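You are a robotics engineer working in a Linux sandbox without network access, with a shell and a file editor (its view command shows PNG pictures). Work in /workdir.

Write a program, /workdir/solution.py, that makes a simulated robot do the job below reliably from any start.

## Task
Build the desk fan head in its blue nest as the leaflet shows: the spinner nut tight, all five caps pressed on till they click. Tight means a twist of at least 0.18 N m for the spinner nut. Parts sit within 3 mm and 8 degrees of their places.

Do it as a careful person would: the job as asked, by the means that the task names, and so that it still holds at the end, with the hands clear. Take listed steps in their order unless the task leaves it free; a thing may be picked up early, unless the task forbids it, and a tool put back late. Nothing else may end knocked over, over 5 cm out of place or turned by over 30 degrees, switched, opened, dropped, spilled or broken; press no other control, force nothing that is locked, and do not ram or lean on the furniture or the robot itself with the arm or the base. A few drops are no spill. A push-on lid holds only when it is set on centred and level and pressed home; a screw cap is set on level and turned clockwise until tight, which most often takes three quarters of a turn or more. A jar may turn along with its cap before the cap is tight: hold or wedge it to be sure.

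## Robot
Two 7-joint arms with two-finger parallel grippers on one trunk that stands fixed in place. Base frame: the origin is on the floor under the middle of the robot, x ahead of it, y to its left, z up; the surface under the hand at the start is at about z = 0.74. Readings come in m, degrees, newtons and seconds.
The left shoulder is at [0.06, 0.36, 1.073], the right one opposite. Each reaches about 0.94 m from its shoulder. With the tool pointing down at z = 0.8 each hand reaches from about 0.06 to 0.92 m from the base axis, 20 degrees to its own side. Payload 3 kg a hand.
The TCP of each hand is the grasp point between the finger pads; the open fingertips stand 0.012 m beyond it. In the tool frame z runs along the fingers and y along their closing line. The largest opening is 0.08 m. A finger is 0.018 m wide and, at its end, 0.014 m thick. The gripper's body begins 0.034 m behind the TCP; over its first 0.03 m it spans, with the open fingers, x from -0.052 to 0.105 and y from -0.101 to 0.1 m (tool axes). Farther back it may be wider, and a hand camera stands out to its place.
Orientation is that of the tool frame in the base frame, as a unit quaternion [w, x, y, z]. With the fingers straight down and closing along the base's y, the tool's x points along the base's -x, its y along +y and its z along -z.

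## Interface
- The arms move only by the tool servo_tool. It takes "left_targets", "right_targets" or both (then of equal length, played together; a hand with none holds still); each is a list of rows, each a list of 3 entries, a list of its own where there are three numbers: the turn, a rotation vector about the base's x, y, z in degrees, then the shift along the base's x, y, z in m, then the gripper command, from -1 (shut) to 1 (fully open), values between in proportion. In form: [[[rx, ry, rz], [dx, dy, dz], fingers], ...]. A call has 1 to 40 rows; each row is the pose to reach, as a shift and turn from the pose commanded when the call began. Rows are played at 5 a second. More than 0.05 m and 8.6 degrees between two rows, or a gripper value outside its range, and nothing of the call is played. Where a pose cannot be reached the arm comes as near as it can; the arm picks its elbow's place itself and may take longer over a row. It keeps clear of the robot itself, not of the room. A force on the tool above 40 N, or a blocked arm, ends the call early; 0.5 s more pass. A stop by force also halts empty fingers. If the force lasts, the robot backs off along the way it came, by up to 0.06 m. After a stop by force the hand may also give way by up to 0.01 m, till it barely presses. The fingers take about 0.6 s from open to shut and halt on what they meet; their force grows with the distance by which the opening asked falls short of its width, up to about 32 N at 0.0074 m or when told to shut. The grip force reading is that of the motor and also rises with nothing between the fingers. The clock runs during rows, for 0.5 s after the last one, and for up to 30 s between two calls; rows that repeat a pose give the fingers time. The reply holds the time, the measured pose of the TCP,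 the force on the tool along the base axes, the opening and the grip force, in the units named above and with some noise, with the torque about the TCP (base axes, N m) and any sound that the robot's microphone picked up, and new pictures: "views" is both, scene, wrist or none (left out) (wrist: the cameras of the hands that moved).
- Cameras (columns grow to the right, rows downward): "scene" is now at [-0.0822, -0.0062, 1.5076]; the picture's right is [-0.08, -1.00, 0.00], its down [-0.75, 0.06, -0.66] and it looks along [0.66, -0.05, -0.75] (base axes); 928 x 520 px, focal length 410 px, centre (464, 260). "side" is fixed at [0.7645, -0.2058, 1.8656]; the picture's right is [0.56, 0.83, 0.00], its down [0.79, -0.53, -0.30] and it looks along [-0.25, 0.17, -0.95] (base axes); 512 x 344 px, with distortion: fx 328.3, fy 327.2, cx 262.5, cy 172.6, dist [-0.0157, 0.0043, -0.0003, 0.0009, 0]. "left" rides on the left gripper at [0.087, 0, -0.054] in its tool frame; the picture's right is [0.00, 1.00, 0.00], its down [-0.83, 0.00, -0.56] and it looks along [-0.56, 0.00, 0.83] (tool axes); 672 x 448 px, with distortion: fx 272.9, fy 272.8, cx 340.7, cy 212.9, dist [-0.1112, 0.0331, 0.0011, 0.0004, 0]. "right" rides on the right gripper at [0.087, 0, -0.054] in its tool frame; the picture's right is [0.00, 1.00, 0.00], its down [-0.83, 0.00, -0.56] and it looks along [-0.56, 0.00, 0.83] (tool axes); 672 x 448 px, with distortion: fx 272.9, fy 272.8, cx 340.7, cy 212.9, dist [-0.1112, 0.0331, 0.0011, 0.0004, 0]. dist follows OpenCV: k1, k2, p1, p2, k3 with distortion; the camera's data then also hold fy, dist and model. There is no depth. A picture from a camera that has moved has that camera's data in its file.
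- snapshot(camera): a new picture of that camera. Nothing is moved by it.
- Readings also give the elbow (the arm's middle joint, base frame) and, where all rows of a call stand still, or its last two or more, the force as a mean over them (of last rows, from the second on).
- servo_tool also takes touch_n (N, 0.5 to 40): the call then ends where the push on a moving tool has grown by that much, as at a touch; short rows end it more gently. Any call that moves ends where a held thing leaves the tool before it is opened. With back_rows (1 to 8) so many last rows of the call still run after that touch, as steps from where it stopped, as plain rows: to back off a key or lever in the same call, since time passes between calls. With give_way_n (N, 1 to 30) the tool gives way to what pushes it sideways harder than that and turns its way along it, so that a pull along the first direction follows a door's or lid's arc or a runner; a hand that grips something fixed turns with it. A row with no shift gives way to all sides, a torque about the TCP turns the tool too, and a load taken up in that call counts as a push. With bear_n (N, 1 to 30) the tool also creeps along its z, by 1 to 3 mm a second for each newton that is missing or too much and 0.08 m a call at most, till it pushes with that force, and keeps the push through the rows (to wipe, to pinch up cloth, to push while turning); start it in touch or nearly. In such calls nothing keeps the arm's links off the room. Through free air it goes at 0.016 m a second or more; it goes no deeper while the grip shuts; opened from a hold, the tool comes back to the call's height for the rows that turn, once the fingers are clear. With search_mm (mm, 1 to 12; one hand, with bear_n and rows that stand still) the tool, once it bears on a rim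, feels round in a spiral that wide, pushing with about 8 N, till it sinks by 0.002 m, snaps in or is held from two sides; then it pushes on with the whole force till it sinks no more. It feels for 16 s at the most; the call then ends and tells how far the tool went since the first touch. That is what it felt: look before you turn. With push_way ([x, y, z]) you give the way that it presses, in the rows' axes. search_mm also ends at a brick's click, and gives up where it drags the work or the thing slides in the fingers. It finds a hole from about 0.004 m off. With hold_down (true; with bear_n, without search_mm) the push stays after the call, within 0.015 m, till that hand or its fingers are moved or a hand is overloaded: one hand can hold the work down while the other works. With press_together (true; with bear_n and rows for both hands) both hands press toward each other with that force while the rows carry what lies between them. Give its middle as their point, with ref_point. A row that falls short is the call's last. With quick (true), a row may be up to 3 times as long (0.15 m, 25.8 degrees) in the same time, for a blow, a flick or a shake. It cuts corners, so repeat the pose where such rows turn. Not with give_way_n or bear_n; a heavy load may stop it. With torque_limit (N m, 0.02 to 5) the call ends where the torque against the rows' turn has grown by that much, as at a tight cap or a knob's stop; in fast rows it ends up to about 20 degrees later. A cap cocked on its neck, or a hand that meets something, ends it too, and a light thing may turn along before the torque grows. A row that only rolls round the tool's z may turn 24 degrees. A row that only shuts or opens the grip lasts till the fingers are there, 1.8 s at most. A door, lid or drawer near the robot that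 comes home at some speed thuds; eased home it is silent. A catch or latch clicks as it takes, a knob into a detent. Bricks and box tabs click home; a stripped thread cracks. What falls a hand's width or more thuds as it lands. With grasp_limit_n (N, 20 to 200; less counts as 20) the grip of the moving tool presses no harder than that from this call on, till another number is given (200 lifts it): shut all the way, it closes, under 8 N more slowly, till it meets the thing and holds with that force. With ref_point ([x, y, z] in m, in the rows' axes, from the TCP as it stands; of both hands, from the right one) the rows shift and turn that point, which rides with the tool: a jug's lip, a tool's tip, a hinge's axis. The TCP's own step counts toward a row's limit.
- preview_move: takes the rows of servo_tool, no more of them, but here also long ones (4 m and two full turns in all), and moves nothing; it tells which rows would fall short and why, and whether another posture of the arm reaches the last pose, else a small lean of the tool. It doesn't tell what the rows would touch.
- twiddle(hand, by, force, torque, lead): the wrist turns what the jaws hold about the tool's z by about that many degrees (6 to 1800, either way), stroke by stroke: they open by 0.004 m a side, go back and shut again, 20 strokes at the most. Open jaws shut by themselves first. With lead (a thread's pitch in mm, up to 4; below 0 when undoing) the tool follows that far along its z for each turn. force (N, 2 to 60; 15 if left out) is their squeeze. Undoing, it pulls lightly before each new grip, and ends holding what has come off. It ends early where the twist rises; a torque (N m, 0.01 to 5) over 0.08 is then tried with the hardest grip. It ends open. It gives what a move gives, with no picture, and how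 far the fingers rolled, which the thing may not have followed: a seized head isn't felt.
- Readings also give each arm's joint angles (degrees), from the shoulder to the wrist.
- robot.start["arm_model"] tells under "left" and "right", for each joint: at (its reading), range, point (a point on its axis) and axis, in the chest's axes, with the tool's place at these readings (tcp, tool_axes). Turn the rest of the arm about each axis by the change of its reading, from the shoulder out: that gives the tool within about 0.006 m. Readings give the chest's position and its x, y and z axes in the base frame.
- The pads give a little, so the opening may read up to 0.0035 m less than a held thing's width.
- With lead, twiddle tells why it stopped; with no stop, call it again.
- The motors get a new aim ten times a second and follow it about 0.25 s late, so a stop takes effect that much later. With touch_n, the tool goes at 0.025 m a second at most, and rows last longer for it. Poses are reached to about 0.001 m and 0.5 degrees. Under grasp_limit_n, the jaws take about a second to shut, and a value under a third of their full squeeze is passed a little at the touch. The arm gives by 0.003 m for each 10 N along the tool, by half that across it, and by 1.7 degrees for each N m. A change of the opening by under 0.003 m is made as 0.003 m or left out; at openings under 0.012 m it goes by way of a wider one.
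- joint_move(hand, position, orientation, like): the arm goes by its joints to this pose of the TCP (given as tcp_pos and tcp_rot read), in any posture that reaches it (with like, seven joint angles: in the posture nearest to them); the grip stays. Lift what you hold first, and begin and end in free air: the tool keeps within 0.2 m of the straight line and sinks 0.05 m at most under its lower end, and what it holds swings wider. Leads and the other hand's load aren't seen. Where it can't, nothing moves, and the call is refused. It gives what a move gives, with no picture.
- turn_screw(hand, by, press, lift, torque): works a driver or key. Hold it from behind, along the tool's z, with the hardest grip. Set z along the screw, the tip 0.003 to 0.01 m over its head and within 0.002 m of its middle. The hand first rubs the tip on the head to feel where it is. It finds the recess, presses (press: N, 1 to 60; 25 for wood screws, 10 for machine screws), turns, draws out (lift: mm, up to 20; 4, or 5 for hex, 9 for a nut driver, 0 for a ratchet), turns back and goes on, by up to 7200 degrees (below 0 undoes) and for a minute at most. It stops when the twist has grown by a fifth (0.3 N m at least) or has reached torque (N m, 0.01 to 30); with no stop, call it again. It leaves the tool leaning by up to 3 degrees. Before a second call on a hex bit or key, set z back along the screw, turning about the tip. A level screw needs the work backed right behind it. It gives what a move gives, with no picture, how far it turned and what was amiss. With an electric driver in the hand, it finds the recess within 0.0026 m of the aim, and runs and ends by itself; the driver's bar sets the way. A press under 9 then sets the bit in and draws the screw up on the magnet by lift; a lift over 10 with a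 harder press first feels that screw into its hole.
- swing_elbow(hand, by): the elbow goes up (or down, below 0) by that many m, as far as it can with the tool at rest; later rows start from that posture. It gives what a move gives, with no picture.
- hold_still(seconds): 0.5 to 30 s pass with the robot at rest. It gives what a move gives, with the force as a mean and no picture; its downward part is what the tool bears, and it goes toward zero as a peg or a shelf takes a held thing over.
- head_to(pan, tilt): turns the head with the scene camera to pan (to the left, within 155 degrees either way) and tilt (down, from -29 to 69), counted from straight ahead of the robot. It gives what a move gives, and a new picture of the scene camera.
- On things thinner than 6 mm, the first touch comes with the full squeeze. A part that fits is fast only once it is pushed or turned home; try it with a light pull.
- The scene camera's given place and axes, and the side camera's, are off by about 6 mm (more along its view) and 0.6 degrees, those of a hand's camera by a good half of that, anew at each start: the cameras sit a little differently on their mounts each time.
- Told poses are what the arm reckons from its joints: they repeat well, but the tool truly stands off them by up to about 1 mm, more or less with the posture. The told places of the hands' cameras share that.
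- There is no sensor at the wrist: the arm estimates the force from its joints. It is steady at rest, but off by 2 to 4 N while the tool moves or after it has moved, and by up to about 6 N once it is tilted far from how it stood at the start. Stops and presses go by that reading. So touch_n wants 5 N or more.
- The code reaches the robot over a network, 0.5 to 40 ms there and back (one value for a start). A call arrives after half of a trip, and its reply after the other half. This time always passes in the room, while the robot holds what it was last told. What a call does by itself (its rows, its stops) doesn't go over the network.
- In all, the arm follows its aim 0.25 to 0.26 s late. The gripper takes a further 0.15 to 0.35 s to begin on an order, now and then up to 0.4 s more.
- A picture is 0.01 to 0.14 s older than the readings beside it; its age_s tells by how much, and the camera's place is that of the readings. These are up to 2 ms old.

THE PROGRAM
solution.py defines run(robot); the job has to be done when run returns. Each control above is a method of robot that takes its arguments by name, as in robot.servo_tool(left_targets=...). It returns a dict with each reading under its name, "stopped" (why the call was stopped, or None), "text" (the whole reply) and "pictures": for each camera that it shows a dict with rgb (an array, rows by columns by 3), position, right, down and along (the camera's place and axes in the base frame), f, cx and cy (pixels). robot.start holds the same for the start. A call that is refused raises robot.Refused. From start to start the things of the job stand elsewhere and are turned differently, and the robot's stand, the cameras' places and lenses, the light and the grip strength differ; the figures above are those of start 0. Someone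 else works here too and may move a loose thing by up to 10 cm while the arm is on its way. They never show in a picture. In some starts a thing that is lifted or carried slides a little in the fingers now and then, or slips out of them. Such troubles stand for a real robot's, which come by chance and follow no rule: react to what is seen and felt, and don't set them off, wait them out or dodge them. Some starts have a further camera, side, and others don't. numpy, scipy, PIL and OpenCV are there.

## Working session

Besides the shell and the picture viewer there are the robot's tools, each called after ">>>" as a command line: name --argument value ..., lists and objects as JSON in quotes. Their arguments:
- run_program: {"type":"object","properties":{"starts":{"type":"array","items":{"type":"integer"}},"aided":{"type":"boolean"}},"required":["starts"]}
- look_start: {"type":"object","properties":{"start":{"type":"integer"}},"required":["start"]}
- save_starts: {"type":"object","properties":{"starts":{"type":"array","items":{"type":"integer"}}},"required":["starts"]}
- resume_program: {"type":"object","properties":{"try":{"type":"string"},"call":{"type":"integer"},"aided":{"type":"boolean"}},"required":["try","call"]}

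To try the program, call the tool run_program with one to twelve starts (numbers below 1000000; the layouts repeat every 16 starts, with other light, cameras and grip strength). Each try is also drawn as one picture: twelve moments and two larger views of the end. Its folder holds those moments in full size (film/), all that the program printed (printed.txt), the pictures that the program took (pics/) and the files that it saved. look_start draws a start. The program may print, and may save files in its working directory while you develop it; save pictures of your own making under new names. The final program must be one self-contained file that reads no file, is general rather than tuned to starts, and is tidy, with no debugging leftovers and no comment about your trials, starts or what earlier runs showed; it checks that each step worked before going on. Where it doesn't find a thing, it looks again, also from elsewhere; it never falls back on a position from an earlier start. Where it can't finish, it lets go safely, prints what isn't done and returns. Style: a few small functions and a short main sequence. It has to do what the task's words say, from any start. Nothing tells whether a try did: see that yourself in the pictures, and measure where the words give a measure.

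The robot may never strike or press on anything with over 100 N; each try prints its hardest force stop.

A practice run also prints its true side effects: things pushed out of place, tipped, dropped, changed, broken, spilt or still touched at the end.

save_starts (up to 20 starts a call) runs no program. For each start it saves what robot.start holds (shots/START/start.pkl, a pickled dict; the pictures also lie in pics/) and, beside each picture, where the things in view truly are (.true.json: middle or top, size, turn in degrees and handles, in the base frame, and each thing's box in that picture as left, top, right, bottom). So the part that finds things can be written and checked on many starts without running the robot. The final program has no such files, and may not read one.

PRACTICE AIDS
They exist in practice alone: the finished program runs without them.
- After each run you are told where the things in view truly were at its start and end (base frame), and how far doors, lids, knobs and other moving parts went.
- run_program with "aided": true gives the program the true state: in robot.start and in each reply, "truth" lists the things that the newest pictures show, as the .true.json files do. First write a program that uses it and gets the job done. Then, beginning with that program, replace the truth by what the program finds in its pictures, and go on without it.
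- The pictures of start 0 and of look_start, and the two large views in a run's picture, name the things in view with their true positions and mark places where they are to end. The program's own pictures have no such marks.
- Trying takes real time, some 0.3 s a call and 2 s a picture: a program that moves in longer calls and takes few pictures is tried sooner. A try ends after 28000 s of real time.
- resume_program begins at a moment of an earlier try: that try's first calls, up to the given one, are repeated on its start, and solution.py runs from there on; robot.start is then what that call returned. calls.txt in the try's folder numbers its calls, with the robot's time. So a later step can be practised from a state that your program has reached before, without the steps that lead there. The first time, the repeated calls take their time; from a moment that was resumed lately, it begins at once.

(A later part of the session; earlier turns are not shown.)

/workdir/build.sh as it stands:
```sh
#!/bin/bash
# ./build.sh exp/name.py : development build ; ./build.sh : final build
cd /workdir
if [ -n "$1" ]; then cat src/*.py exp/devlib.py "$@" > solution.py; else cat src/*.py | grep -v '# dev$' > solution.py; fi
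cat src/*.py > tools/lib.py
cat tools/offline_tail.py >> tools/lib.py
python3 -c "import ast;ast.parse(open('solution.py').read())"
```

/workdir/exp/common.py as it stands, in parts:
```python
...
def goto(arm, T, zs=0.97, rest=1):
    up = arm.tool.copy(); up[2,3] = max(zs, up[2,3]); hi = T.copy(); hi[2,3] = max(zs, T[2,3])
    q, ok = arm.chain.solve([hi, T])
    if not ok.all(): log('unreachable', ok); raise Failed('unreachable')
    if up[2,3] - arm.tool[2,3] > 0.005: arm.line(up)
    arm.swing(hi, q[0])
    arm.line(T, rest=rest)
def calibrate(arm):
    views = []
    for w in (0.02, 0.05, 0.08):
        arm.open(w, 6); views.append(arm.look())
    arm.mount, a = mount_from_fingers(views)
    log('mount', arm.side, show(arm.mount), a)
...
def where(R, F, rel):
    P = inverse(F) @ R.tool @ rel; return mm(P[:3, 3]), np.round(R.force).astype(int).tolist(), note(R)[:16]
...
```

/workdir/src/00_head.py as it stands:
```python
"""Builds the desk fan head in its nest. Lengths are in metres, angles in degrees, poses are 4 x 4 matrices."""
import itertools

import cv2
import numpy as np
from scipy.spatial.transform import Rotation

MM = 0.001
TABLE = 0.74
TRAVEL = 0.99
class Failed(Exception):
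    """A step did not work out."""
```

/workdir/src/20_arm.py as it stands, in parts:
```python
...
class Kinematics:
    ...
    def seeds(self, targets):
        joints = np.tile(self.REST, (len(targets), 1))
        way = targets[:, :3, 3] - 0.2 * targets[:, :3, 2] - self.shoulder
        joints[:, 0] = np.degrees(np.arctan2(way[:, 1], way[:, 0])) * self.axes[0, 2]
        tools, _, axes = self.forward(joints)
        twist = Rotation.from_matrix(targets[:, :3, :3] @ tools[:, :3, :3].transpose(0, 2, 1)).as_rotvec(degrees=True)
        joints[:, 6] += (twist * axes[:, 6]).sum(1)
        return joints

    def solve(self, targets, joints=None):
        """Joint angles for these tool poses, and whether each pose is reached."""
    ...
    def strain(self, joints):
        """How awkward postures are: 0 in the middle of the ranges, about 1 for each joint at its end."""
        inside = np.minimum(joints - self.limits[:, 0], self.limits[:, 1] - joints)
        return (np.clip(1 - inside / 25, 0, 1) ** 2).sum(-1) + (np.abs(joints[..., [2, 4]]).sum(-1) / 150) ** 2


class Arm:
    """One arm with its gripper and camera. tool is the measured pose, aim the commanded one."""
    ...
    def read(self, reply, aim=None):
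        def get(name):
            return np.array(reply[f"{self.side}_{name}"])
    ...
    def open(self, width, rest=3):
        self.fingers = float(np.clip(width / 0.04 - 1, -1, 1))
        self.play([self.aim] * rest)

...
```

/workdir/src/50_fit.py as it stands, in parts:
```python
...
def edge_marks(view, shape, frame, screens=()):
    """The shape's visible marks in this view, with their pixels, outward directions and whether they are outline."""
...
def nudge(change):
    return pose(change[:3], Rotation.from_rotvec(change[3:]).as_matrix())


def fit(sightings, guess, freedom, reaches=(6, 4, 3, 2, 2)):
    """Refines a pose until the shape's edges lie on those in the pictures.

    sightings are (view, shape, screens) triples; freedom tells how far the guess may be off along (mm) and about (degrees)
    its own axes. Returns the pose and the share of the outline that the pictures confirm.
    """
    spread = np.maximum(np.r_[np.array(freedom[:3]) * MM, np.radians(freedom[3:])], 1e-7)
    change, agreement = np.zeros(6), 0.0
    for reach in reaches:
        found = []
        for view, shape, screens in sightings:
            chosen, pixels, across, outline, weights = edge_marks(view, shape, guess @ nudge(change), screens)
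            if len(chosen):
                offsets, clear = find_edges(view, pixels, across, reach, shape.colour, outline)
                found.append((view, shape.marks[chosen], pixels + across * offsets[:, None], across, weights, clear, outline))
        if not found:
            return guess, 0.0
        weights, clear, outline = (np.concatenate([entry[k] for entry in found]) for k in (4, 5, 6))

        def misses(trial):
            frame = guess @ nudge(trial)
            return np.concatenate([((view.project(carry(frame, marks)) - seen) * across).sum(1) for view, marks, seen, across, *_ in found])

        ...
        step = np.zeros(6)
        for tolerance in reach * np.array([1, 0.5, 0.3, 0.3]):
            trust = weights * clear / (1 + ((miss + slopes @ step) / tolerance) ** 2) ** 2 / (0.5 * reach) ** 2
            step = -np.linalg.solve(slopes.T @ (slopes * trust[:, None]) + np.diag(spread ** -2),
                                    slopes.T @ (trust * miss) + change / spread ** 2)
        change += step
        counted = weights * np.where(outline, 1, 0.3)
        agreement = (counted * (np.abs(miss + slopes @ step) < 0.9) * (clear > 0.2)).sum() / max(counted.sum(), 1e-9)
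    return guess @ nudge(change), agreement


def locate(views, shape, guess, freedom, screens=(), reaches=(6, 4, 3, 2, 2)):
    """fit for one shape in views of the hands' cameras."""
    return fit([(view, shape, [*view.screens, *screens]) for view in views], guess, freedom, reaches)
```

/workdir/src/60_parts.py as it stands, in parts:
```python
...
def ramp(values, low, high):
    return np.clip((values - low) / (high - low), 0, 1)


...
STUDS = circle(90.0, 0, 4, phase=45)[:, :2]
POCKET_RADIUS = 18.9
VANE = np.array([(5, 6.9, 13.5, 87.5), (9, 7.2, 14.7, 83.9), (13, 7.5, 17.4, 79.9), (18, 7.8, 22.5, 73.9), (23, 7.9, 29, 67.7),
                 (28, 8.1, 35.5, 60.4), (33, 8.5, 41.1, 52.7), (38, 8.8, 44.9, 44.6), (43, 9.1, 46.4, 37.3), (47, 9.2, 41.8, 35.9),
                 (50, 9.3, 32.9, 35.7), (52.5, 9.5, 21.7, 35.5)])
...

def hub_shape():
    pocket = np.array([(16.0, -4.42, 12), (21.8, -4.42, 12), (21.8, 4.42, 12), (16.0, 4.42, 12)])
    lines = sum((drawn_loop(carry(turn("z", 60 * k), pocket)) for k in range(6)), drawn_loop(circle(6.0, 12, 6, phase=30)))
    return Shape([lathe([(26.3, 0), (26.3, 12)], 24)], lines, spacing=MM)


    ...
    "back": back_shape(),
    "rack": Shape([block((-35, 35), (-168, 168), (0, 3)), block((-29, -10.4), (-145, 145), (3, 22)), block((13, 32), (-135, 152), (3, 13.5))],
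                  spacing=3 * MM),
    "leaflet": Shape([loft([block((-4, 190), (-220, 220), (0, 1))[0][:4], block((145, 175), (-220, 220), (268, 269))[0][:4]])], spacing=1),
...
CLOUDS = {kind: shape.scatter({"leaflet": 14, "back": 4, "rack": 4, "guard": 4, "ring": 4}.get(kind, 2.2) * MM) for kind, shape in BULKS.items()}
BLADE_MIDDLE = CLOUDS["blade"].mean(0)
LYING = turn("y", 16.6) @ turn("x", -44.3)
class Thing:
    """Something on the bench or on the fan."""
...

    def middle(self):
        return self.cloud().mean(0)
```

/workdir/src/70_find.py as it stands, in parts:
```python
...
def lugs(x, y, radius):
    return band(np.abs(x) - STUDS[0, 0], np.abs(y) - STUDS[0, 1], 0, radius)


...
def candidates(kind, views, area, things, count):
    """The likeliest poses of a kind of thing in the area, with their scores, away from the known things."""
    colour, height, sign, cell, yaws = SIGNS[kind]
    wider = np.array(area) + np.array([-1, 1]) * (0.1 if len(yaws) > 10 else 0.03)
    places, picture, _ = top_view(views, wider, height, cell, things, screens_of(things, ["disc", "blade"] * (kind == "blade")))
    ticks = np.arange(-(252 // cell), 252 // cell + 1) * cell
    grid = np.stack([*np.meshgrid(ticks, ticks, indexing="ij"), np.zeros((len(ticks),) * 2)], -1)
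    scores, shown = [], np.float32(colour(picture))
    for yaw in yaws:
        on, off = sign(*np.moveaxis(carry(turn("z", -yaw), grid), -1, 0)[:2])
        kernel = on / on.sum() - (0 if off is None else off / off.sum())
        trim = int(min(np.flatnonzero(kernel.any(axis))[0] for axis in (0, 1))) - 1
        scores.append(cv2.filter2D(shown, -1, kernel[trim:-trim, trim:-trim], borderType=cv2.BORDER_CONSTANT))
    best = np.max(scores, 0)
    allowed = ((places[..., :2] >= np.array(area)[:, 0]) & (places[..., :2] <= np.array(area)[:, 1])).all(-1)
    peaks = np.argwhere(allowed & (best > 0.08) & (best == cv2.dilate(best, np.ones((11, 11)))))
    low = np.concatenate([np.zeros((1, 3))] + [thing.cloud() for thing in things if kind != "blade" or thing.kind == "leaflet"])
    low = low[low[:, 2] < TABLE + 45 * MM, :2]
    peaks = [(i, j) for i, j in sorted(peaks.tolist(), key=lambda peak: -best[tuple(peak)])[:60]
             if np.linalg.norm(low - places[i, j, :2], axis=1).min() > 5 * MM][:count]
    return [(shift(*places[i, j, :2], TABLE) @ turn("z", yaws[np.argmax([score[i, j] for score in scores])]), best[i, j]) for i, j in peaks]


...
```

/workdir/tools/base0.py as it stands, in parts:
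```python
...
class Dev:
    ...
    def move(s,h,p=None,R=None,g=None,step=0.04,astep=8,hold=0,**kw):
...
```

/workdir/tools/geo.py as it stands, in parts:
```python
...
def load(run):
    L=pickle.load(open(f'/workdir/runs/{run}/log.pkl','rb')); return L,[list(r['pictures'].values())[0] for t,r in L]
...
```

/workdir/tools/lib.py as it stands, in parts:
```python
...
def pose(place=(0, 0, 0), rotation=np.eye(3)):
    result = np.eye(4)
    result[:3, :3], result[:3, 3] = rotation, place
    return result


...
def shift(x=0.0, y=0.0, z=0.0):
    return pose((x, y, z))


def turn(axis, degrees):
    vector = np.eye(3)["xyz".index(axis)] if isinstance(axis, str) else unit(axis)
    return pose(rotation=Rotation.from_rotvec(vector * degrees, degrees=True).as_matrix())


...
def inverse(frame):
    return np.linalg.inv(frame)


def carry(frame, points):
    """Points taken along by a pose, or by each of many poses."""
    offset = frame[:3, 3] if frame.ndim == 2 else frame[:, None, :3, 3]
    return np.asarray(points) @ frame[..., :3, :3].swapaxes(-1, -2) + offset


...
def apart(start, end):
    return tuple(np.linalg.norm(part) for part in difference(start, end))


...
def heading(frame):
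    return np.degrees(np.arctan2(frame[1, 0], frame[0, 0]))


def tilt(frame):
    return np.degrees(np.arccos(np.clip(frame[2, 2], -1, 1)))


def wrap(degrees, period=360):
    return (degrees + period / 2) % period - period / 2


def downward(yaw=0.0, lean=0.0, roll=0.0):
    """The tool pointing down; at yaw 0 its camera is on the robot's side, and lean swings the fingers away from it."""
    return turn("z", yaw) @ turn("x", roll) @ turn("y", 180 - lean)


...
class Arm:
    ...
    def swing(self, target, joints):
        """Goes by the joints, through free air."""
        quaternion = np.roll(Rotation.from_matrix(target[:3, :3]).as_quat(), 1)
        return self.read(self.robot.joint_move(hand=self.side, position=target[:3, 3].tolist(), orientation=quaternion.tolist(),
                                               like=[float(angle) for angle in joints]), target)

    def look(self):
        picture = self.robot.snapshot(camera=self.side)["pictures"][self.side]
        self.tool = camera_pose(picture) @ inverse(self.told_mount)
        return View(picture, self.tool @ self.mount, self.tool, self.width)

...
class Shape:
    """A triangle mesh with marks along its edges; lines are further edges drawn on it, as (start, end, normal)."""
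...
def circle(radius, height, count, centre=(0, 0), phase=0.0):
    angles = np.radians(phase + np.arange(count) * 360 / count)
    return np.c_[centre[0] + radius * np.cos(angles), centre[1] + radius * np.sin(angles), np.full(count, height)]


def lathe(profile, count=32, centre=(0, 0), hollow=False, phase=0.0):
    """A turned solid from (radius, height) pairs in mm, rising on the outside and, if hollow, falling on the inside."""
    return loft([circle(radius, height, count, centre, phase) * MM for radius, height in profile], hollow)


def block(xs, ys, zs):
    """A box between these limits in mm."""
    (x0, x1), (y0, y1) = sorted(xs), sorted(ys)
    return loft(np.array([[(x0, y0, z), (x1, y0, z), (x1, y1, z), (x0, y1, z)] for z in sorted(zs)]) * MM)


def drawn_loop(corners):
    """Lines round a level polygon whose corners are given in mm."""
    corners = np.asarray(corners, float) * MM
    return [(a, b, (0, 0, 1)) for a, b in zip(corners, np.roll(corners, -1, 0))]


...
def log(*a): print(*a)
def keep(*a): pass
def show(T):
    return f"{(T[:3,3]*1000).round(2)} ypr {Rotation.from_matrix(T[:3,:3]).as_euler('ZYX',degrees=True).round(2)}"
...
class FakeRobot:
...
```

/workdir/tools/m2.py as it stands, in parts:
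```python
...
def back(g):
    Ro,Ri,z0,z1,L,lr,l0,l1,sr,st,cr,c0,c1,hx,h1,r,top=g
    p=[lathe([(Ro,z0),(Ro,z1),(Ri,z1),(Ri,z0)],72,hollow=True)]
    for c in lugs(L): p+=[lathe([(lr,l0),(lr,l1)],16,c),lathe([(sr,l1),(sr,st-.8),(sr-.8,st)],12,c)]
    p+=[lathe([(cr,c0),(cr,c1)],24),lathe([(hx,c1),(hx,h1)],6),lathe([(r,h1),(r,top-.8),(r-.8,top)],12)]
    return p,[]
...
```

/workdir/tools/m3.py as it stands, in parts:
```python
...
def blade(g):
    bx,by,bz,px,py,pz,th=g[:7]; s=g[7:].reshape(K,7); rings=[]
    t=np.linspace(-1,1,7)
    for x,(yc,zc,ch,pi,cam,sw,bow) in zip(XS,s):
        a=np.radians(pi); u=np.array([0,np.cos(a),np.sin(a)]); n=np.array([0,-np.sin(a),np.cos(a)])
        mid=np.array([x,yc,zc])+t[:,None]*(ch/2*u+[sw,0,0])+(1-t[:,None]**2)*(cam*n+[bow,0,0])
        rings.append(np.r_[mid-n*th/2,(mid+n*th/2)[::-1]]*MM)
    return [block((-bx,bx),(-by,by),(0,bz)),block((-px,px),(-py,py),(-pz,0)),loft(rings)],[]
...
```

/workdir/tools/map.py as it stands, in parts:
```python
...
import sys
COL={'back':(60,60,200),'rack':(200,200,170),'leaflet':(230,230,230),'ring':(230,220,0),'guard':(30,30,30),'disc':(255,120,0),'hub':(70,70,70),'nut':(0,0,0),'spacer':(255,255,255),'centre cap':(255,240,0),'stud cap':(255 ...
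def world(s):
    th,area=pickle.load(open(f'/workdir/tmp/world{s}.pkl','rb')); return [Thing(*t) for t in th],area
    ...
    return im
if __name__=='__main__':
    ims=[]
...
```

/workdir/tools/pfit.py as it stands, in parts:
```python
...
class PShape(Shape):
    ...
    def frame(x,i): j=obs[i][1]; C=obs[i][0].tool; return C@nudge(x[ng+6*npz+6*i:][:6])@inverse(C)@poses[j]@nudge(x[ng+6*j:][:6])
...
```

```bash
cd /workdir && python3 - <<'E'
import re
def sub(f,a,b):
    s=open(f).read(); assert s.count(a)==1,(f,a,s.count(a)); open(f,'w').write(s.replace(a,b))
sub('src/00_head.py','import itertools\n','import itertools\nfrom collections import namedtuple\n')
sub('src/00_head.py','from scipy.spatial.transform','from scipy.spatial import cKDTree\nfrom scipy.spatial.transform')
sub('src/20_arm.py',"joints[:, 6] += (twist * axes[:, 6]).sum(1)","joints[:, 6] = wrap(joints[:, 6] + (twist * axes[:, 6]).sum(1))")
# pivot for fits
sub('src/50_fit.py','def fit(sightings, guess, freedom, reaches=(6, 4, 3, 2, 2)):','def fit(sightings, guess, freedom, reaches=(6, 4, 3, 2, 2), pivot=None):')
sub('src/50_fit.py',"    its own axes. Returns the pose and the share of the outline that the pictures confirm.","    its own axes or those of the pivot. Returns the pose and the share of the outline that the pictures confirm.")
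sub('src/50_fit.py',"    change, agreement = np.zeros(6), 0.0\n","    pivot = guess if pivot is None else pivot\n    change, agreement, local = np.zeros(6), 0.0, inverse(pivot) @ guess\n")
sub('src/50_fit.py',"edge_marks(view, shape, guess @ nudge(change), screens)","edge_marks(view, shape, pivot @ nudge(change) @ local, screens)")
sub('src/50_fit.py',"frame = guess @ nudge(trial)","frame = pivot @ nudge(trial) @ local")
sub('src/50_fit.py',"return guess @ nudge(change), agreement","return pivot @ nudge(change) @ local, agreement")
sub('src/50_fit.py','def locate(views, shape, guess, freedom, screens=(), reaches=(6, 4, 3, 2, 2)):','def locate(views, shape, guess, freedom, screens=(), **options):')
sub('src/50_fit.py','for view in views], guess, freedom, reaches)','for view in views], guess, freedom, **options)')
sub('src/60_parts.py','POCKET_RADIUS = 18.9\n','POCKET_RADIUS = 18.9\nRACK_POCKETS = [shift(-19.6 * MM, y * MM, 22 * MM) for y in range(-125, 126, 50)]\n')
sub('src/60_parts.py','''def hub_shape():
    pocket = np.array([(16.0, -4.42, 12), (21.8, -4.42, 12), (21.8, 4.42, 12), (16.0, 4.42, 12)])
    lines = sum((drawn_loop(carry(turn("z", 60 * k), pocket)) for k in range(6)), drawn_loop(circle(6.0, 12, 6, phase=30)))
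    return Shape([lathe([(26.3, 0), (26.3, 12)], 24)], lines, spacing=MM)
''','''def pocket_lines(pockets):
    mouth = np.array([(-2.88, -4.4, 0), (2.88, -4.4, 0), (2.88, 4.4, 0), (-2.88, 4.4, 0)]) * MM
    return [line for pocket in pockets for line in drawn_loop(carry(pocket, mouth) / MM)]


def hub_shape():
    return Shape([lathe([(26.3, 0), (26.3, 12)], 24)], pocket_lines(HUB_POCKETS) + drawn_loop(circle(6.0, 12, 6, phase=30)), spacing=MM)


def rack_shape():
    rails = [block((-28.6, -10.6), (-145, 145), (3, 22)), block((13, 32), (-135, 152), (3, 13.5))]
    return Shape([block((-35, 35), (-168, 168), (0, 3))] + rails, pocket_lines(RACK_POCKETS), spacing=2 * MM)
''')
sub('src/60_parts.py','POCKET_RADIUS = 18.9\n','HUB_POCKETS = [turn("z", yaw) @ shift(18.9 * MM, 0, 12 * MM) for yaw in range(0, 360, 60)]\n')
sub('src/60_parts.py','''Shape([block((-35, 35), (-168, 168), (0, 3)), block((-29, -10.4), (-145, 145), (3, 22)), block((13, 32), (-135, 152), (3, 13.5))],
                  spacing=3 * MM),''','rack_shape(),')
sub('src/60_parts.py','''    def middle(self):
        return self.cloud().mean(0)
''','''    def middle(self):
        return self.cloud().mean(0)


def cloud_of(things):
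    return np.concatenate([np.zeros((1, 3))] + [thing.cloud() for thing in things])
''')
sub('src/70_find.py','''np.concatenate([np.zeros((1, 3))] + [thing.cloud() for thing in things if kind != "blade" or thing.kind == "leaflet"])''','''cloud_of(thing for thing in things if kind != "blade" or thing.kind == "leaflet")''')
E
cat > src/74_grips.py <<'E'


# ---------------------------------------------------------------- grips

# Boxes round the hand as x from, x to, y from, y to and z to in the tool frame; they are mirrored in y and open to the back.
FINGER_BOXES = np.array([(-9.2, 9.2, 0, 14.5, 12.4), (-10, 10, 7, 21, -4.5), (-12, 12, 10, 28, -12)]) * MM
BODY_BOXES = np.array([(-32, 32, -99, 75, -34), (-24, 24, -99, 101, -34), (-52, 0, -99, 17, -45), (0, 106, -99, 15, -47),
                       (-85, 85, -99, 85, -110)]) * MM
BODY_CORNERS = np.array([(x, y, box[4]) for box in BODY_BOXES for x in box[:2] for y in (-box[3], box[3])])

# How often a part repeats round its axis, its width in the fingers, the height of the TCP on it, the height of its seat
# over the bench and how far above that it is let go (all in mm), and the steepest lean of the tool that sets it in well.
Part = namedtuple("Part", "symmetry width grasp seat drop lean")
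PARTS = {
    "spacer": Part(24, 24.0, 13.7, 58.4, 10.5, 24),
    "hub": Part(6, 52.6, 15.5, 67.3, 0, 24),
    "blade": Part(1, 11.7, 14.5, 79.3, 0, 0),
    "disc": Part(24, 48.6, 14.6, 92.8, 0, 24),
    "nut": Part(24, 28.8, 16.8, 102.5, 8, 0),
    "ring": Part(4, 4.0, 31.0, 74.3, 8, 36),
    "guard": Part(4, 36.0, 35.5, 104.0, 0, 36),
    "stud cap": Part(24, 14.0, 17.0, 108.2, 5.8, 24),
    "centre cap": Part(24, 34.0, 14.5, 135.7, 3.7, 12),
}

# tool is the tool's pose on the part as it lies, held its pose on the part once the fingers are shut (None if not known).
Grip = namedtuple("Grip", "tool held width opening cost")


def fingertips(tool, opening):
    """The height of the fingers' lowest corner over the bench."""
    return tool[2, 3] - TABLE - np.abs(tool[2, :3]) @ [9.2 * MM, opening / 2 + 14.5 * MM, 12.4 * MM]


def room(tool, width, opening, points):
    """The gap between the hand and the points or the bench; gaps to the hand's body count for less than those to the fingers."""
    x, y, z = carry(inverse(tool), points).T
    near = (z < 0.03) & (np.abs(x) < 0.13) & (np.abs(y) < 0.13)
    x, y, z = x[near], np.abs(y[near]), z[near]
    x0, x1, y0, y1, z1 = np.r_[FINGER_BOXES + [0, 0, width / 2, opening / 2, 0], BODY_BOXES].T[..., None]
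    gaps = np.maximum.reduce([x0 - x, x - x1, y0 - y, y - y1, z - z1]).min(1, initial=1)
    body = min(gaps[3:].min(), carry(tool, BODY_CORNERS)[:, 2].min() - TABLE)
    return min(gaps[:3].min(), 0.4 * body) if fingertips(tool, opening) > 0.3 * MM else -1.0


def spins(kind):
    return [turn("z", yaw) for yaw in np.arange(0, 360, 360 / PARTS[kind].symmetry)]


def part_grips(thing, lean=36):
    """Grips across a round part, or across the ring's wall between two lugs."""
    part = PARTS[thing.kind]
    places = [turn("z", yaw) for yaw in range(0, 360 // part.symmetry, 15)]
    if thing.kind == "ring":
        places = [turn("z", yaw) @ shift(x=82.6 * MM) @ turn("z", side) for yaw in range(-30, 31, 10) for side in (-90, 90)]
    grips = []
    for place, angle, gap in itertools.product(places, range(-lean, lean + 1, 12), (5, 2.5)[:1 + (len(places) == 1)]):
        tool = downward(lean=angle)
        tool = place @ shift(z=(part.grasp - 12.4 + np.abs(tool[2, :3]) @ [9.2, 0, 12.4]) * MM) @ tool
        grips.append(Grip(tool, tool, part.width * MM, (part.width + 2 * gap) * MM, (angle / 24) ** 2 + 0.4 * (5 - gap)))
    return grips


def root_grips(blade):
    """Grips on the outer half of an upright blade's root, which leave room for its neighbours in the hub."""
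    places = [(shift(9 * MM, 0, height * MM) @ downward(yaw), yaw / 180 + (height > 15)) for height in (14.5, 18.5) for yaw in (0, 180)]
    return [Grip(tool, tool, 11.7 * MM, 20 * MM, cost) for tool, cost in places if tilt(blade.frame) < 20]


def upright(blade):
    """The pose of a lying blade once it has been stood on its peg."""
    return shift(*blade.frame[:2, 3], TABLE + 10.2 * MM) @ turn("z", heading(blade.frame)) @ shift(4 * MM, 2 * MM)


def upending_grips(blade, points):
    """Grips that turn a lying blade upright as they shut on its root."""
    crowded = cKDTree(points).query(carry(upright(blade) @ shift(x=-4 * MM), CLOUDS["blade"]))[0].min() < 2 * MM
    if crowded or blade.frame[2, :3] @ LYING[2, :3] < np.cos(np.radians(13)) or blade.frame[2, 3] > TABLE + 14 * MM:
        return []
    return [Grip(inverse(blade.frame) @ upright(blade) @ shift(z=5.3 * MM) @ downward(yaw), shift(z=15 * MM) @ downward(yaw),
                 11.7 * MM, 32 * MM, yaw / 180) for yaw in (0, 180)]


def pinching_grips(blade):
    """Grips that pinch a blade between two opposite spots, however it lies."""
    cloud, grips = blade.cloud(), []
    for x, yaw, lean in itertools.product((0, 4, 14, 24, 38), range(0, 360, 15), range(-30, 31, 15)):
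        tool = shift(*carry(blade.frame, np.array([x, 0, 4 + x / 10]) * MM)) @ downward(heading(blade.frame) + yaw, lean) @ shift(z=-6 * MM)
        tool[2, 3] += max(1.2 * MM - fingertips(tool, 0), 0)
        local = carry(inverse(tool), cloud)
        strip = local[(np.abs(local[:, 0]) < 11 * MM) & (local[:, 2] < 14 * MM) & (local[:, 2] > -10 * MM)]
        pad = strip[(np.abs(strip[:, 0]) < 8 * MM) & (strip[:, 2] < 11.5 * MM) & (strip[:, 2] > -4 * MM)]
        if len(pad) < 30:
            continue
        low, high = pad[pad[:, 1] < pad[:, 1].min() + MM].mean(0), pad[pad[:, 1] > pad[:, 1].max() - MM].mean(0)
        width, extent = np.ptp(pad[:, 1]), np.ptp(strip[:, 1])
        skew, at_root = np.hypot(*(high - low)[::2]) / width, x < 10 and yaw % 180 == 0
        if at_root or skew < 0.35 and extent < width + 3 * MM:
            tool = inverse(blade.frame) @ tool @ shift(y=strip[:, 1].min() + extent / 2)
            grips.append(Grip(tool, None, width, extent + 7 * MM, (lean / 24) ** 2 + (not at_root) * (1 + 3 * skew + (extent - width) / (3 * MM))))
    return grips
E
cat > src/76_plan.py <<'E'


# ---------------------------------------------------------------- planning

# Where a part is to go: the thing that takes it, its seats in that thing's frame, and how far above a seat it is let go.
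Goal = namedtuple("Goal", "base seats drop")
Way = namedtuple("Way", "cost arm thing frame grip joints")


def drawn_back(tool, height=TRAVEL):
    """The pose from which the tool comes along its own axis, at that height."""
    return tool @ shift(z=min((height - tool[2, 3]) / tool[2, 2], 0))


def hover_height(kind, seat):
    """How far above its seat a part is clear of all that stands round it."""
    top = TABLE + (128 if seat[2, 3] > TABLE + 40 * MM else 58) * MM
    return max(top - seat[2, 3] - CLOUDS[kind][:, 2].min(), 20 * MM)


def rate(arm, tools, grips, points, rise=0.0):
    """What it costs to bring the open hand to each pose, straight down for the last rise, and the joints that do it."""
    tools = np.reshape(tools, (-1, 4, 4))
    joints, reached = arm.chain.solve(tools)
    costs = np.full(len(tools), np.inf)
    gaps = {index: min(room(shift(z=height) @ tools[index], grips[index].width, grips[index].opening, points)
                       for height in np.arange(0, rise + MM, 20 * MM)) for index in np.flatnonzero(reached)}
    chosen = [index for index, gap in gaps.items() if gap > 0.8 * MM]
    if chosen:
        costs[chosen] = arm.chain.strain(joints[chosen]) + 3 * ramp(np.array([gaps[index] for index in chosen]), 6 * MM, 0) ** 2
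        hovers = shift(z=rise) @ tools[chosen]
        for stops in (hovers, [drawn_back(hover) for hover in hovers]):
            posture, reached = arm.chain.solve(stops, joints[chosen])
            costs[chosen] += np.where(reached, 0.3 * arm.chain.strain(posture), np.inf)
    return costs, joints


def rate_seats(arm, kind, goal, grips, points):
    """The costs and joints for setting a part in each of the goal's seats (columns) with each grip (rows)."""
    seats = [goal.base.frame @ seat @ shift(z=goal.drop) for seat in goal.seats]
    costs, joints = rate(arm, [seat @ grip.held for grip in grips for seat in seats],
                         [grip._replace(opening=grip.width + 5 * MM) for grip in grips for _ in seats], points, hover_height(kind, seats[0]))
    return costs.reshape(len(grips), -1), joints.reshape(len(grips), -1, 7)


def best_way(bench, thing, grips, goal=None, like=None):
    """The cheapest way to take a thing so that it can go into the goal, or None; like is a way to stay close to."""
    if not grips or goal and not goal.seats:
        return None
    points, ways = bench.cloud(without=thing), []
    frames, rows = zip(*[(thing.frame @ spin, row) for row in range(len(grips)) for spin in spins(thing.kind)])
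    tools = [frame @ grips[row].tool for frame, row in zip(frames, rows)]
    for arm in [like.arm] if like else bench.arms:
        costs, joints = rate(arm, tools, [grips[row] for row in rows], points)
        costs += np.array([grips[row].cost for row in rows]) + bench.whims(len(rows))
        if like:
            costs += np.array([apart(tool, like.frame @ like.grip.tool) for tool in tools]) @ [100, 0.2]
        usable = sorted({row for row, cost in zip(rows, costs) if np.isfinite(cost)})
        if goal and usable:
            setting = np.full(len(grips), np.inf)
            setting[usable] = rate_seats(arm, thing.kind, goal, [grips[row] for row in usable], points)[0].min(1)
            costs += setting[list(rows)]
        best = costs.argmin()
        ways += [Way(costs[best], arm, thing, frames[best], grips[rows[best]], joints[best])] * int(np.isfinite(costs[best]))
    return min(ways, key=lambda way: way.cost, default=None)


def fan_goal(bench, kind):
    """The free seats for this kind of part on the fan."""
    part = PARTS[kind]
    base = bench.built({"blade": "hub", "centre cap": "guard"}.get(kind, "back"))[0]
    places = [shift(z=(part.seat - (PARTS[base.kind].seat if base.kind in PARTS else 0)) * MM) @ turn("z", 30 * (kind == "hub"))]
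    if kind in ("blade", "stud cap"):
        places = HUB_POCKETS if kind == "blade" else [shift(*stud * MM) @ places[0] for stud in STUDS]
    free = [place for place in places if all(apart(base.frame @ place, other.frame)[0] > 8 * MM for other in bench.built(kind))]
    return Goal(base, [place @ spin for place in free for spin in spins(kind)], part.drop * MM)


def rack_goal(bench, blade):
    """The rack's pockets into which a blade can be lowered."""
    rack = bench.built("rack")[0]
    tree = cKDTree(cloud_of(thing for thing in bench.loose if thing is not blade))
    free = [pocket for pocket in RACK_POCKETS if apart(rack.frame @ pocket, blade.frame)[0] > 8 * MM
            and tree.query(carry(rack.frame @ pocket @ np.array([shift(z=z * MM) for z in (0, 10, 20, 30)]), CLOUDS["blade"]))[0].min() > 4 * MM]
    return Goal(rack, free, 0.0)


def handy_pockets(bench, goal):
    """Those of the rack goal's pockets from which an arm can take a blade to the hub."""
    blades = [Thing("blade", goal.base.frame @ pocket) for pocket in goal.seats]
    return goal._replace(seats=[pocket for pocket, blade in zip(goal.seats, blades)
                                if best_way(bench, blade, root_grips(blade), fan_goal(bench, "blade"))])


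def any_grips(thing):
    return pinching_grips(thing) if thing.kind == "blade" else part_grips(thing)


def choices(bench, kind):
    """Lists of things, each with a function that gives its grips and a goal (None: a free spot), the most direct first."""
    things, goal = [thing for thing in bench.loose if thing.kind == kind], fan_goal(bench, kind)
    if kind == "blade":
        yield [(blade, root_grips, goal) for blade in things]
        rack = handy_pockets(bench, rack_goal(bench, Thing(kind, pose())))
        yield [(blade, root_grips, rack) for blade in things]
        yield [(blade, lambda lying: upending_grips(lying, bench.cloud(without=lying)), rack) for blade in things]
    else:
        yield [(thing, lambda lying: part_grips(lying, PARTS[kind].lean), goal) for thing in things]
    yield [(thing, any_grips, None) for thing in things]
    tree = cKDTree(cloud_of(things))
    yield [(other, any_grips, None) for other in bench.loose if other.kind != kind and tree.query(other.cloud())[0].min() < 25 * MM]


def next_move(bench, kind):
    """The next move toward having a part of this kind on the fan: a way, the function that gave its grip, and a goal."""
    for choice in choices(bench, kind):
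        moves = [(best_way(bench, thing, grips(thing), goal), grips, goal) for thing, grips, goal in choice]
        moves = [move for move in moves if move[0]]
        if moves:
            return min(moves, key=lambda move: move[0].cost)
    raise Failed(f"no {kind} can be taken")


def free_spots(bench, kind, count=12):
    """Places on the bench with room for a part, the handiest first."""
    grid = np.array(list(itertools.product(*(np.arange(low + 50 * MM, high - 50 * MM, 15 * MM) for low, high in bench.area))))
    radius = np.linalg.norm((CLOUDS[kind] - CLOUDS[kind].mean(0))[:, :2], axis=1).max()
    gap = np.minimum(cKDTree(bench.cloud()[:, :2]).query(grid)[0], grid[:, 0] - bench.area[0][0]) - radius
    reaches = np.array([np.linalg.norm(grid - arm.chain.shoulder[:2], axis=1) for arm in bench.arms])
    fan = bench.built("back")[0].frame[:2, 3]
    builder = np.argmin([np.linalg.norm(fan - arm.chain.shoulder[:2]) for arm in bench.arms])
    costs = (4 * ramp(gap, 0.05, 0) + 2 * ramp(np.linalg.norm(grid - fan, axis=1), 0.24, 0.14) + bench.whims(len(grid))
             + 30 * np.maximum((reaches.min(0) if kind == "blade" else reaches[builder] - radius / 2) - 0.74, 0))
    return grid[gap > 8 * MM], costs[gap > 8 * MM]


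def resting_pose(bench, arm):
    """A tool pose, with its joints, in which the part in the hand just clears a free spot of the bench."""
    kind, held, cloud = arm.load.kind, arm.load.frame, arm.load.cloud()
    attitudes = [pose(rotation=held[:3, :3].T)]
    if kind == "blade":
        attitudes = [downward(0, lean, roll) for lean in range(-30, 31, 15) for roll in (-18, 0, 18)]
        attitudes = sorted(attitudes, key=lambda tool: -(tool @ held)[2, :3] @ (turn("y", 20) @ turn("x", -25))[2, :3])[:4]
    spots, worth = free_spots(bench, kind)
    worth = worth + 30 * np.maximum(np.linalg.norm(spots - arm.chain.shoulder[:2], axis=1) - 0.76, 0) + np.linalg.norm(spots - arm.tool[:2, 3], axis=1)
    grip, tools, extra = Grip(None, None, arm.width, arm.width + 10 * MM, 0), [], []
    for spot, (rank, attitude), yaw in itertools.product(np.argsort(worth)[:40:4], enumerate(attitudes), range(0, 360, 30)):
        tool = turn("z", yaw) @ attitude
        turned = carry(tool, cloud)
        tool = shift(*spots[spot] - turned.mean(0)[:2], TABLE - turned[:, 2].min() + (3 if kind == "blade" else 0) * MM) @ tool
        tool[2, 3] += max(0.8 * MM - fingertips(tool, grip.opening), 0)
        tools.append(tool)
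        extra.append(worth[spot] + 0.5 * rank)
    if tools:
        costs, joints = rate(arm, tools, [grip] * len(tools), bench.cloud(), 60 * MM)
        best = (costs + extra).argmin()
        if np.isfinite(costs[best]):
            return tools[best], joints[best]
    raise Failed(f"there is no free spot for the {kind}")
E
cat > src/78_bench.py <<'E'


# ---------------------------------------------------------------- the bench

class Bench:
    """The arms and all that is known about the bench: what stands fast on it or on the fan, and what lies loose."""

    def __init__(self, robot):
        self.arms = [Arm(robot, side) for side in ("left", "right")]
        self.fast, self.loose, self.area = [], [], None
        self.setbacks, self.random = 0, np.random.default_rng(0)

    def built(self, kind):
        return [thing for thing in self.fast if thing.kind == kind]

    def things(self, without=None):
        return [thing for thing in self.fast + self.loose if thing is not without]

    def cloud(self, without=None):
        return cloud_of(self.things(without))

    def whims(self, count):
        """Random costs that make a new try differ from one that failed."""
        return self.random.random(count) * 0.7 * min(self.setbacks, 4)
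E
./build.sh exp/common.py exp/e9.py
cat > tools/sym.py <<'E'
from map import *
ORDER=['spacer','hub']+['blade']*6+['disc','nut','ring','guard']+['stud cap']*4+['centre cap']
def desc(T):
    z=T[:3,2]; return f"yaw{heading(T@turn('y',180)):.0f} lean{np.degrees(np.arcsin(T[2,0])):.0f}"
def simulate(s,verbose=True,things=None):
    b=Bench(FakeRobot(s)); th,b.area=world(s); th=things or th
    b.fast=[t for t in th if t.kind in('back','rack','leaflet')]; b.loose=[t for t in th if t not in b.fast]; out=[]
    for kind in ORDER:
        for k in range(8):
            t0=time.time()
            try: way,grips,goal=next_move(b,kind)
            except Failed as e: out.append('FAIL '+str(e)); return out
            arm,t,g=way.arm,way.thing,way.grip; b.loose.remove(t); tool=way.frame@g.tool
            txt=f"{t.kind.replace('stud cap','cap').replace('centre cap','ccap')} {arm.side[0]}{way.cost:.1f}"+(f"/{np.degrees(np.arcsin(tool[2,0])):.0f}" if abs(tool[2,0])>.1 else '')
            if goal:
                c,j=rate_seats(arm,t.kind,goal,[g],b.cloud()); new=Thing(t.kind,goal.base.frame@goal.seats[c[0].argmin()])
                if goal.base.kind=='rack': b.loose.append(new); out.append('['+txt+('U' if g.held is not g.tool else 'R')+']')
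                else: b.fast.append(new); out.append(txt); break
            else:
                arm.load=Thing(t.kind,inverse(g.tool)); arm.width=g.width; arm.tool=tool
                try: T,j=resting_pose(b,arm)
                except Failed as e: out.append('FAIL '+str(e)); return out
                F=T@arm.load.frame
                if t.kind=='blade':
                    m=carry(F,BLADE_MIDDLE); F=turn('z',heading(F))@LYING; F[:3,3]=np.r_[m[:2]-carry(F,BLADE_MIDDLE)[:2],TABLE+.01]
                b.loose.append(Thing(t.kind,F)); out.append('{'+txt+f"->{((F[:2,3]-b.fast[0].frame[:2,3])*1e3).round().astype(int).tolist()}"+'}')
        else: out.append('LOOP '+kind); return out
    return out
if __name__=='__main__':
    for s in map(int,sys.argv[1:]):
        t0=time.time(); print(s,', '.join(simulate(s)).replace('blade','b'),f'{time.time()-t0:.0f}s',flush=True)
E
cd tools && (OMP_NUM_THREADS=1 OPENBLAS_NUM_THREADS=1 timeout 500 python3 sym.py 0 1 2 > ../tmp/s1.txt 2>&1 & OMP_NUM_THREADS=1 OPENBLAS_NUM_THREADS=1 timeout 500 python3 sym.py 4 12 > ../tmp/s2.txt 2>&1; wait); cat ../tmp/s1.txt ../tmp/s2.txt
```

```text
0 spacer l0.9/12, hub l0.9/12, b r1.0, b r1.0, b l1.6, b r2.3, {b l1.7->[-146, -169]}, [b l1.0U], b r2.2, {b l1.9->[-124, 485]}, [b l1.4U], b l2.3, disc r1.3, nut r0.7, ring l0.0, guard r0.0, cap r0.1, cap l0.1, cap l0.1, cap l2.1/-24, ccap r0.0 34s
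1 FAIL no spacer can be taken 0s
2 spacer r0.9/-12, hub r0.9/-12, b r1.0, b r1.0, [b l1.0U], b r2.0, [b l1.0U], b r2.2, [b r1.2U], b r2.2, {b l0.0->[-110, 501]}, [b l1.0U], b r2.8, disc r1.2, nut r0.0, ring r0.0, guard r0.0, cap r0.1, cap l0.1, cap r0.3/-12, cap r0.4/-12, ccap r0.0 23s
4 {b l2.2/-15->[211, 422]}, spacer l2.6/24, hub r0.9/12, [b l1.0U], b r1.0, [b l1.5U], b r1.0, {b l1.1/-15->[176, 460]}, [b l1.0U], b l1.0, {b l1.3->[-19, 410]}, [b l1.1U], b r2.2, {b l1.8/-15->[9, 402]}, [b l2.0U], b r2.2, FAIL no b can be taken 21s
12 spacer r1.0/-12, FAIL no hub can be taken 1s
```

```bash
cd /workdir && python3 - <<'E'
def sub(f,a,b):
    s=open(f).read(); assert s.count(a)==1,(f,a,s.count(a)); open(f,'w').write(s.replace(a,b))
sub('src/74_grips.py','return min(gaps[:3].min(), 0.4 * body) if fingertips(tool, opening) > 0.3 * MM else -1.0','return min(gaps[:3].min(), 0.5 * body) if fingertips(tool, opening) > -2 * MM else -1.0')
sub('src/74_grips.py','(angle / 24) ** 2 + 0.4 * (5 - gap)','0.7 * abs(angle / 12) ** 1.5 + 0.4 * (5 - gap)')
sub('src/74_grips.py','58.4, 10.5, 24','58.4, 12, 24')
E
./build.sh exp/common.py exp/e9.py
cat > tools/symall.sh <<'E'
#!/bin/bash
cd /workdir/tools; export OMP_NUM_THREADS=1 OPENBLAS_NUM_THREADS=1
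echo "$@" | tr ' ' '\n' | timeout 570 xargs -P2 -n1 python3 sym.py 2>&1 | sort -n
E
chmod +x tools/symall.sh; tools/symall.sh 1 3 4 5 6 7 8 9 10 11 12 13 14 15
```

```text
1 spacer r1.3/-12, hub r0.7, [b l1.0R], b r1.0, [b l1.0U], b r1.0, [b l1.0U], b r2.0, [b r1.1U], b r2.2, {b r1.0->[-171, -350]}, [b r1.0U], b r2.2, {b l1.3->[-17, 445]}, [b l1.0U], b r2.8, disc r2.0/-12, nut r0.0, ring l0.8/-12, guard r2.2/-24, cap r0.1, cap r0.1, cap r4.0/-24, FAIL no stud cap can be taken 24s
3 spacer r1.1/12, hub r1.2/12, b r1.0, b r1.0, [b l1.0U], b r2.2, [b r2.0U], b l2.2, [b r2.5U], b r2.2, {b l1.9/-15->[-3, 385]}, [b l1.7U], b l2.4, disc r1.2, nut r0.0, ring r0.0, guard r0.0, cap r0.1, cap r0.1, cap r0.5, cap r0.5, ccap r0.0 25s
4 {b l2.0/-15->[183, 446]}, spacer l2.9/24, hub r0.7, [b l1.0U], b r1.0, [b l1.5U], b r1.0, [b l1.6U], b l1.0, {b l1.3->[-19, 410]}, [b l1.1U], b r2.2, {b l1.8->[3, 398]}, [b l1.9U], b r2.2, FAIL no b can be taken 18s
5 spacer r0.8, hub r0.7, b r1.1, [b l1.0U], b r2.0, [b r1.0U], b r2.0, [b l1.0U], b r3.2, [b l2.1U], b r3.2, FAIL no b can be taken 10s
6 spacer l2.6/12, hub l0.7, b r1.0, b r1.1, [b l1.4U], b l1.0, {b l1.9->[-151, 531]}, [b l1.0U], b l2.2, {b l3.4->[-132, -167]}, [b l1.0U], b l2.2, {b l4.0->[-86, 493]}, [b l1.1U], b l2.2, disc r1.3, nut r0.0, ring l0.0, guard r0.0, cap r0.1, cap r0.1, cap r0.7, cap r0.8/-12, ccap r0.0 34s
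7 spacer l2.3/24, hub r0.7, b r1.0, [b l1.0U], b r1.0, [b l1.4U], b l1.0, [b r3.4U], b r2.2, {b r1.1->[-104, -439]}, [b r1.1U], b r2.2, {b l1.3->[-13, 430]}, [b l1.1U], b l2.3, disc r1.4, nut r0.2, ring l0.0, guard r0.0, cap r0.1, cap l0.1, cap r0.7, cap r0.8/-12, ccap r0.8/-12 34s
8 spacer l0.8/12, hub r0.7, b r1.0, [b l1.0U], b r1.0, [b l1.0U], b l1.0, [b l1.0U], b r2.2, [b l1.6U], b r2.2, FAIL no b can be taken 10s
9 spacer r0.4, hub r0.7, b l1.2, [b l1.0U], b l1.0, [b r1.0U], b r1.0, [b l1.9U], b l2.2, {b l0.0->[-101, 494]}, [b l1.0U], b l2.2, {b r1.5->[-129, -276]}, [b r1.0U], b r2.3, disc r1.2, nut l0.0, ring l0.0, guard r0.0, cap r0.1, cap r0.6, cap r0.7, cap r0.9/-12, ccap r0.0 34s
10 FAIL no spacer can be taken 0s
11 spacer r0.9, hub l0.9, b r1.0, b r1.0, [b l1.2U], b r2.2, [b l2.0U], b r2.2, {b r0.4/-15->[-85, -216]}, [b r1.7U], b l2.2, {b l1.9->[-43, 417]}, [b l1.1U], b l2.3, disc r1.6, nut r1.0, ring l0.0, guard r0.0, cap r0.1, cap l0.1, cap r0.4, FAIL no stud cap can be taken 31s
12 spacer r0.9/-12, FAIL no hub can be taken 1s
13 spacer r1.0/-12, hub r0.9, b r1.0, b r1.0, b r1.9, [b l1.0U], b r2.2, [b r1.3U], b r2.6, {b l0.7/-15->[8, 379]}, [b l1.0U], b r3.2, disc r1.2, nut r0.0, ring r0.0, guard r0.0, cap r0.1, cap r0.1, cap r1.1/-12, cap r2.0/-12, ccap r0.0 22s
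14 spacer r0.4, hub r0.7, b r1.1, [b l1.2/9R], b r2.0, [b l1.0U], b r3.2, {b l0.0->[37, 409]}, [b l1.0U], b r3.4, {b r1.5/15->[-91, -315]}, [b r1.0U], b r3.2, {b r1.6->[-57, -323]}, [b r1.0U], b r3.2, disc r1.2, nut r0.0, ring l0.0, guard r0.7/-12, cap l0.1, cap r0.4, cap r1.0/12, cap r2.3/-24, ccap r0.0 28s
15 spacer l0.4, hub r1.4, [b l1.0U], b r1.0, [b r1.0U], b r1.0, [b l1.7U], b r2.2, {b r1.1->[-30, 391]}, [b l1.0U], b l2.2, {b l1.3->[-3, 385]}, [b l1.7U], b r2.2, {b l1.4->[-10, 384]}, [b l1.1U], b l2.4, disc r2.0, nut l0.0, ring r0.0, guard r0.0, cap r0.1, cap r0.1, cap r0.2, cap l0.7, ccap r0.8 37s
```

```bash
cd /workdir/tools && python3 - <<'E'
s=open('sym.py').read()
s=s.replace("except Failed as e: out.append('FAIL '+str(e)); return out\n            arm,t,g","except Failed as e: out.append('FAIL '+str(e)); pickle.dump(([(t.kind,t.frame) for t in b.fast],[(t.kind,t.frame) for t in b.loose],kind),open(f'../tmp/fail{s}.pkl','wb')); return out\n            arm,t,g")
open('sym.py','w').write(s)
E
./symall.sh 1 4 5 8 10 11 12 > /dev/null
cat > why.py <<'E'
from sym import *
for s in map(int,sys.argv[1:]):
    f,l,kind=pickle.load(open(f'../tmp/fail{s}.pkl','rb')); b=Bench(FakeRobot(s)); b.fast=[Thing(*t) for t in f]; b.loose=[Thing(*t) for t in l]
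    for t in b.loose:
        if t.kind!=kind: continue
        print(s,kind,show(inverse(b.fast[0].frame)@t.frame),[round(np.linalg.norm(t.middle()[:2]-a.chain.shoulder[:2]),3) for a in b.arms])
        G=any_grips(t); pts=b.cloud(without=t); tools=np.array([t.frame@sp@g.tool for g in G for sp in spins(kind)]); gs=[g for g in G for sp in spins(kind)]
        r=np.array([room(T,g.width,g.opening,pts) for T,g in zip(tools,gs)])
        for a in b.arms:
            q,ok=a.chain.solve(tools); q2,ok2=a.chain.solve([drawn_back(T) for T in tools],q)
            i=np.argmax(np.where(ok,r,-9))
            print('   ',a.side,'n',len(tools),'room',(r>.0008).sum(),'reach',ok.sum(),'both',(ok&(r>.0008)).sum(),'top',(ok&ok2&(r>.0008)).sum(),'best',round(r[i]*1e3,1),desc(tools[i]), 'maxroom',round(r.max()*1e3,1))
E
python3 why.py 1 4 5 8 10 11 12
```

```text
1 stud cap [132.24  -1.15   0.31] ypr [ 0.18 -0.    0.  ] [np.float64(0.984), np.float64(0.849)]
    left n 336 room 34 reach 0 both 0 top 0 best 2.9 yaw-0 lean36 maxroom 7.2
    right n 336 room 34 reach 40 both 0 top 0 best -14.7 yaw-180 lean24 maxroom 7.2
4 blade [-139.49  173.69   16.61] ypr [94.79  5.16  3.88] [np.float64(0.465), np.float64(0.635)]
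    left n 242 room 0 reach 211 both 0 top 0 best -2.5 yaw170 lean-0 maxroom -2.5
    right n 242 room 0 reach 222 both 0 top 0 best -2.5 yaw170 lean-0 maxroom -2.5
5 blade [ 54.97 131.55  11.24] ypr [ 12.39  16.27 -44.02] [np.float64(0.845), np.float64(0.863)]
    left n 232 room 63 reach 17 both 0 top 0 best -4.3 yaw-48 lean-15 maxroom 5.6
    right n 232 room 63 reach 9 both 0 top 0 best -11.1 yaw12 lean-15 maxroom 5.6
8 blade [-134.04  361.18   15.95] ypr [-16.22   6.05 -64.48] [np.float64(0.442), np.float64(0.783)]
    left n 396 room 0 reach 348 both 0 top 0 best 0.6 yaw-1 lean30 maxroom 0.6
    right n 396 room 0 reach 198 both 0 top 0 best 0.4 yaw179 lean30 maxroom 0.6
10 spacer [137.65  21.65  -0.08] ypr [0.12 0.   0.  ] [np.float64(0.838), np.float64(0.795)]
    left n 336 room 38 reach 46 both 0 top 0 best -7.4 yaw-0 lean-24 maxroom 8.3
    right n 336 room 38 reach 124 both 0 top 0 best -3.0 yaw165 lean12 maxroom 8.3
11 stud cap [-110.19   -1.72    0.37] ypr [ 0.05 -0.    0.  ] [np.float64(0.617), np.float64(0.452)]
    left n 336 room 0 reach 292 both 0 top 0 best -1.2 yaw0 lean-24 maxroom -1.2
    right n 336 room 0 reach 282 both 0 top 0 best -1.2 yaw0 lean-24 maxroom -1.2
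12 hub [148.16 -69.23  -0.74] ypr [-14.04  -0.    -0.  ] [np.float64(0.979), np.float64(0.871)]
    left n 168 room 44 reach 0 both 0 top 0 best 8.6 yaw-14 lean36 maxroom 14.8
    right n 168 room 44 reach 6 both 0 top 0 best -11.1 yaw-179 lean36 maxroom 14.8
```

```bash
cd /workdir && python3 - <<'E'
import pickle,numpy as np
s=pickle.load(open('shots/0/start.pkl','rb')); m=s['arm_model']['right']
for k in m: print(k,np.round(m[k],3).tolist())
E
cat > exp/e10.py <<'E'
def experiment(robot):
    L, R = Arm(robot, 'left'), Arm(robot, 'right')
    goto(L, shift(0.4, 0.45, 1.05) @ downward()); calibrate(L)
    cam = pose((0.5, 0.16, 1.08), np.array([[0, 0, 1], [1, 0, 0], [0, -1, 0]], float).T @ np.eye(3))
    for down in ((-1, 0, 0), (1, 0, 0), (0, 0, -1), (0, 0, 1)):
        along = np.array([0, -1, 0.]); down = np.array(down, float)
        T = pose((0.5, 0.2, 1.1), np.array([np.cross(down, along), down, along]).T) @ inverse(L.mount)
        q, ok = L.chain.solve([T]); log(down, ok, q.round(), show(T))
        if ok[0] and T[2, 3] > 1.0: break
    L.swing(T, q[0])
    for yaw in (0, 90, 180, -90):
        T = shift(0.5, -0.13, 1.0) @ downward(yaw); q, ok = R.chain.solve([T])
        if ok[0]: R.swing(T, q[0]); keep('hand', L.look(), R.tool, R.joints)
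E
./build.sh exp/common.py exp/e10.py
```

```text
at [9.31, -13.54, 6.94, 138.62, 1.98, 54.81, 14.92]
range [[-164.0, 164.0], [-99.0, 99.0], [-164.0, 164.0], [6.0, 174.0], [-164.0, 164.0], [-33.0, 179.0], [-209.0, 119.0]]
point [[0.06, -0.36, 0.0], [0.06, -0.36, 0.0], [-0.013, -0.372, 0.307], [0.064, -0.349, 0.326], [0.412, -0.254, 0.173], [0.412, -0.254, 0.173], [0.498, -0.231, 0.066]]
axis [[0.0, 0.0, 1.0], [-0.162, 0.987, 0.0], [-0.231, -0.038, 0.972], [-0.276, 0.961, -0.028], [0.79, 0.21, -0.576], [-0.257, 0.966, 0.0], [0.0, 0.0, -1.0]]Traceback (most recent call last):
  File "<stdin>", line 3, in <module>
    return _wrapfunc(a, 'round', decimals=decimals, out=out)
    return _wrapit(obj, method, *args, **kwds)
    result = getattr(arr, method)(*args, **kwds)
numpy._core._exceptions._UFuncOutputCastingError: Cannot cast ufunc 'multiply' output from dtype('float64') to dtype('bool') with casting rule 'same_kind'
```

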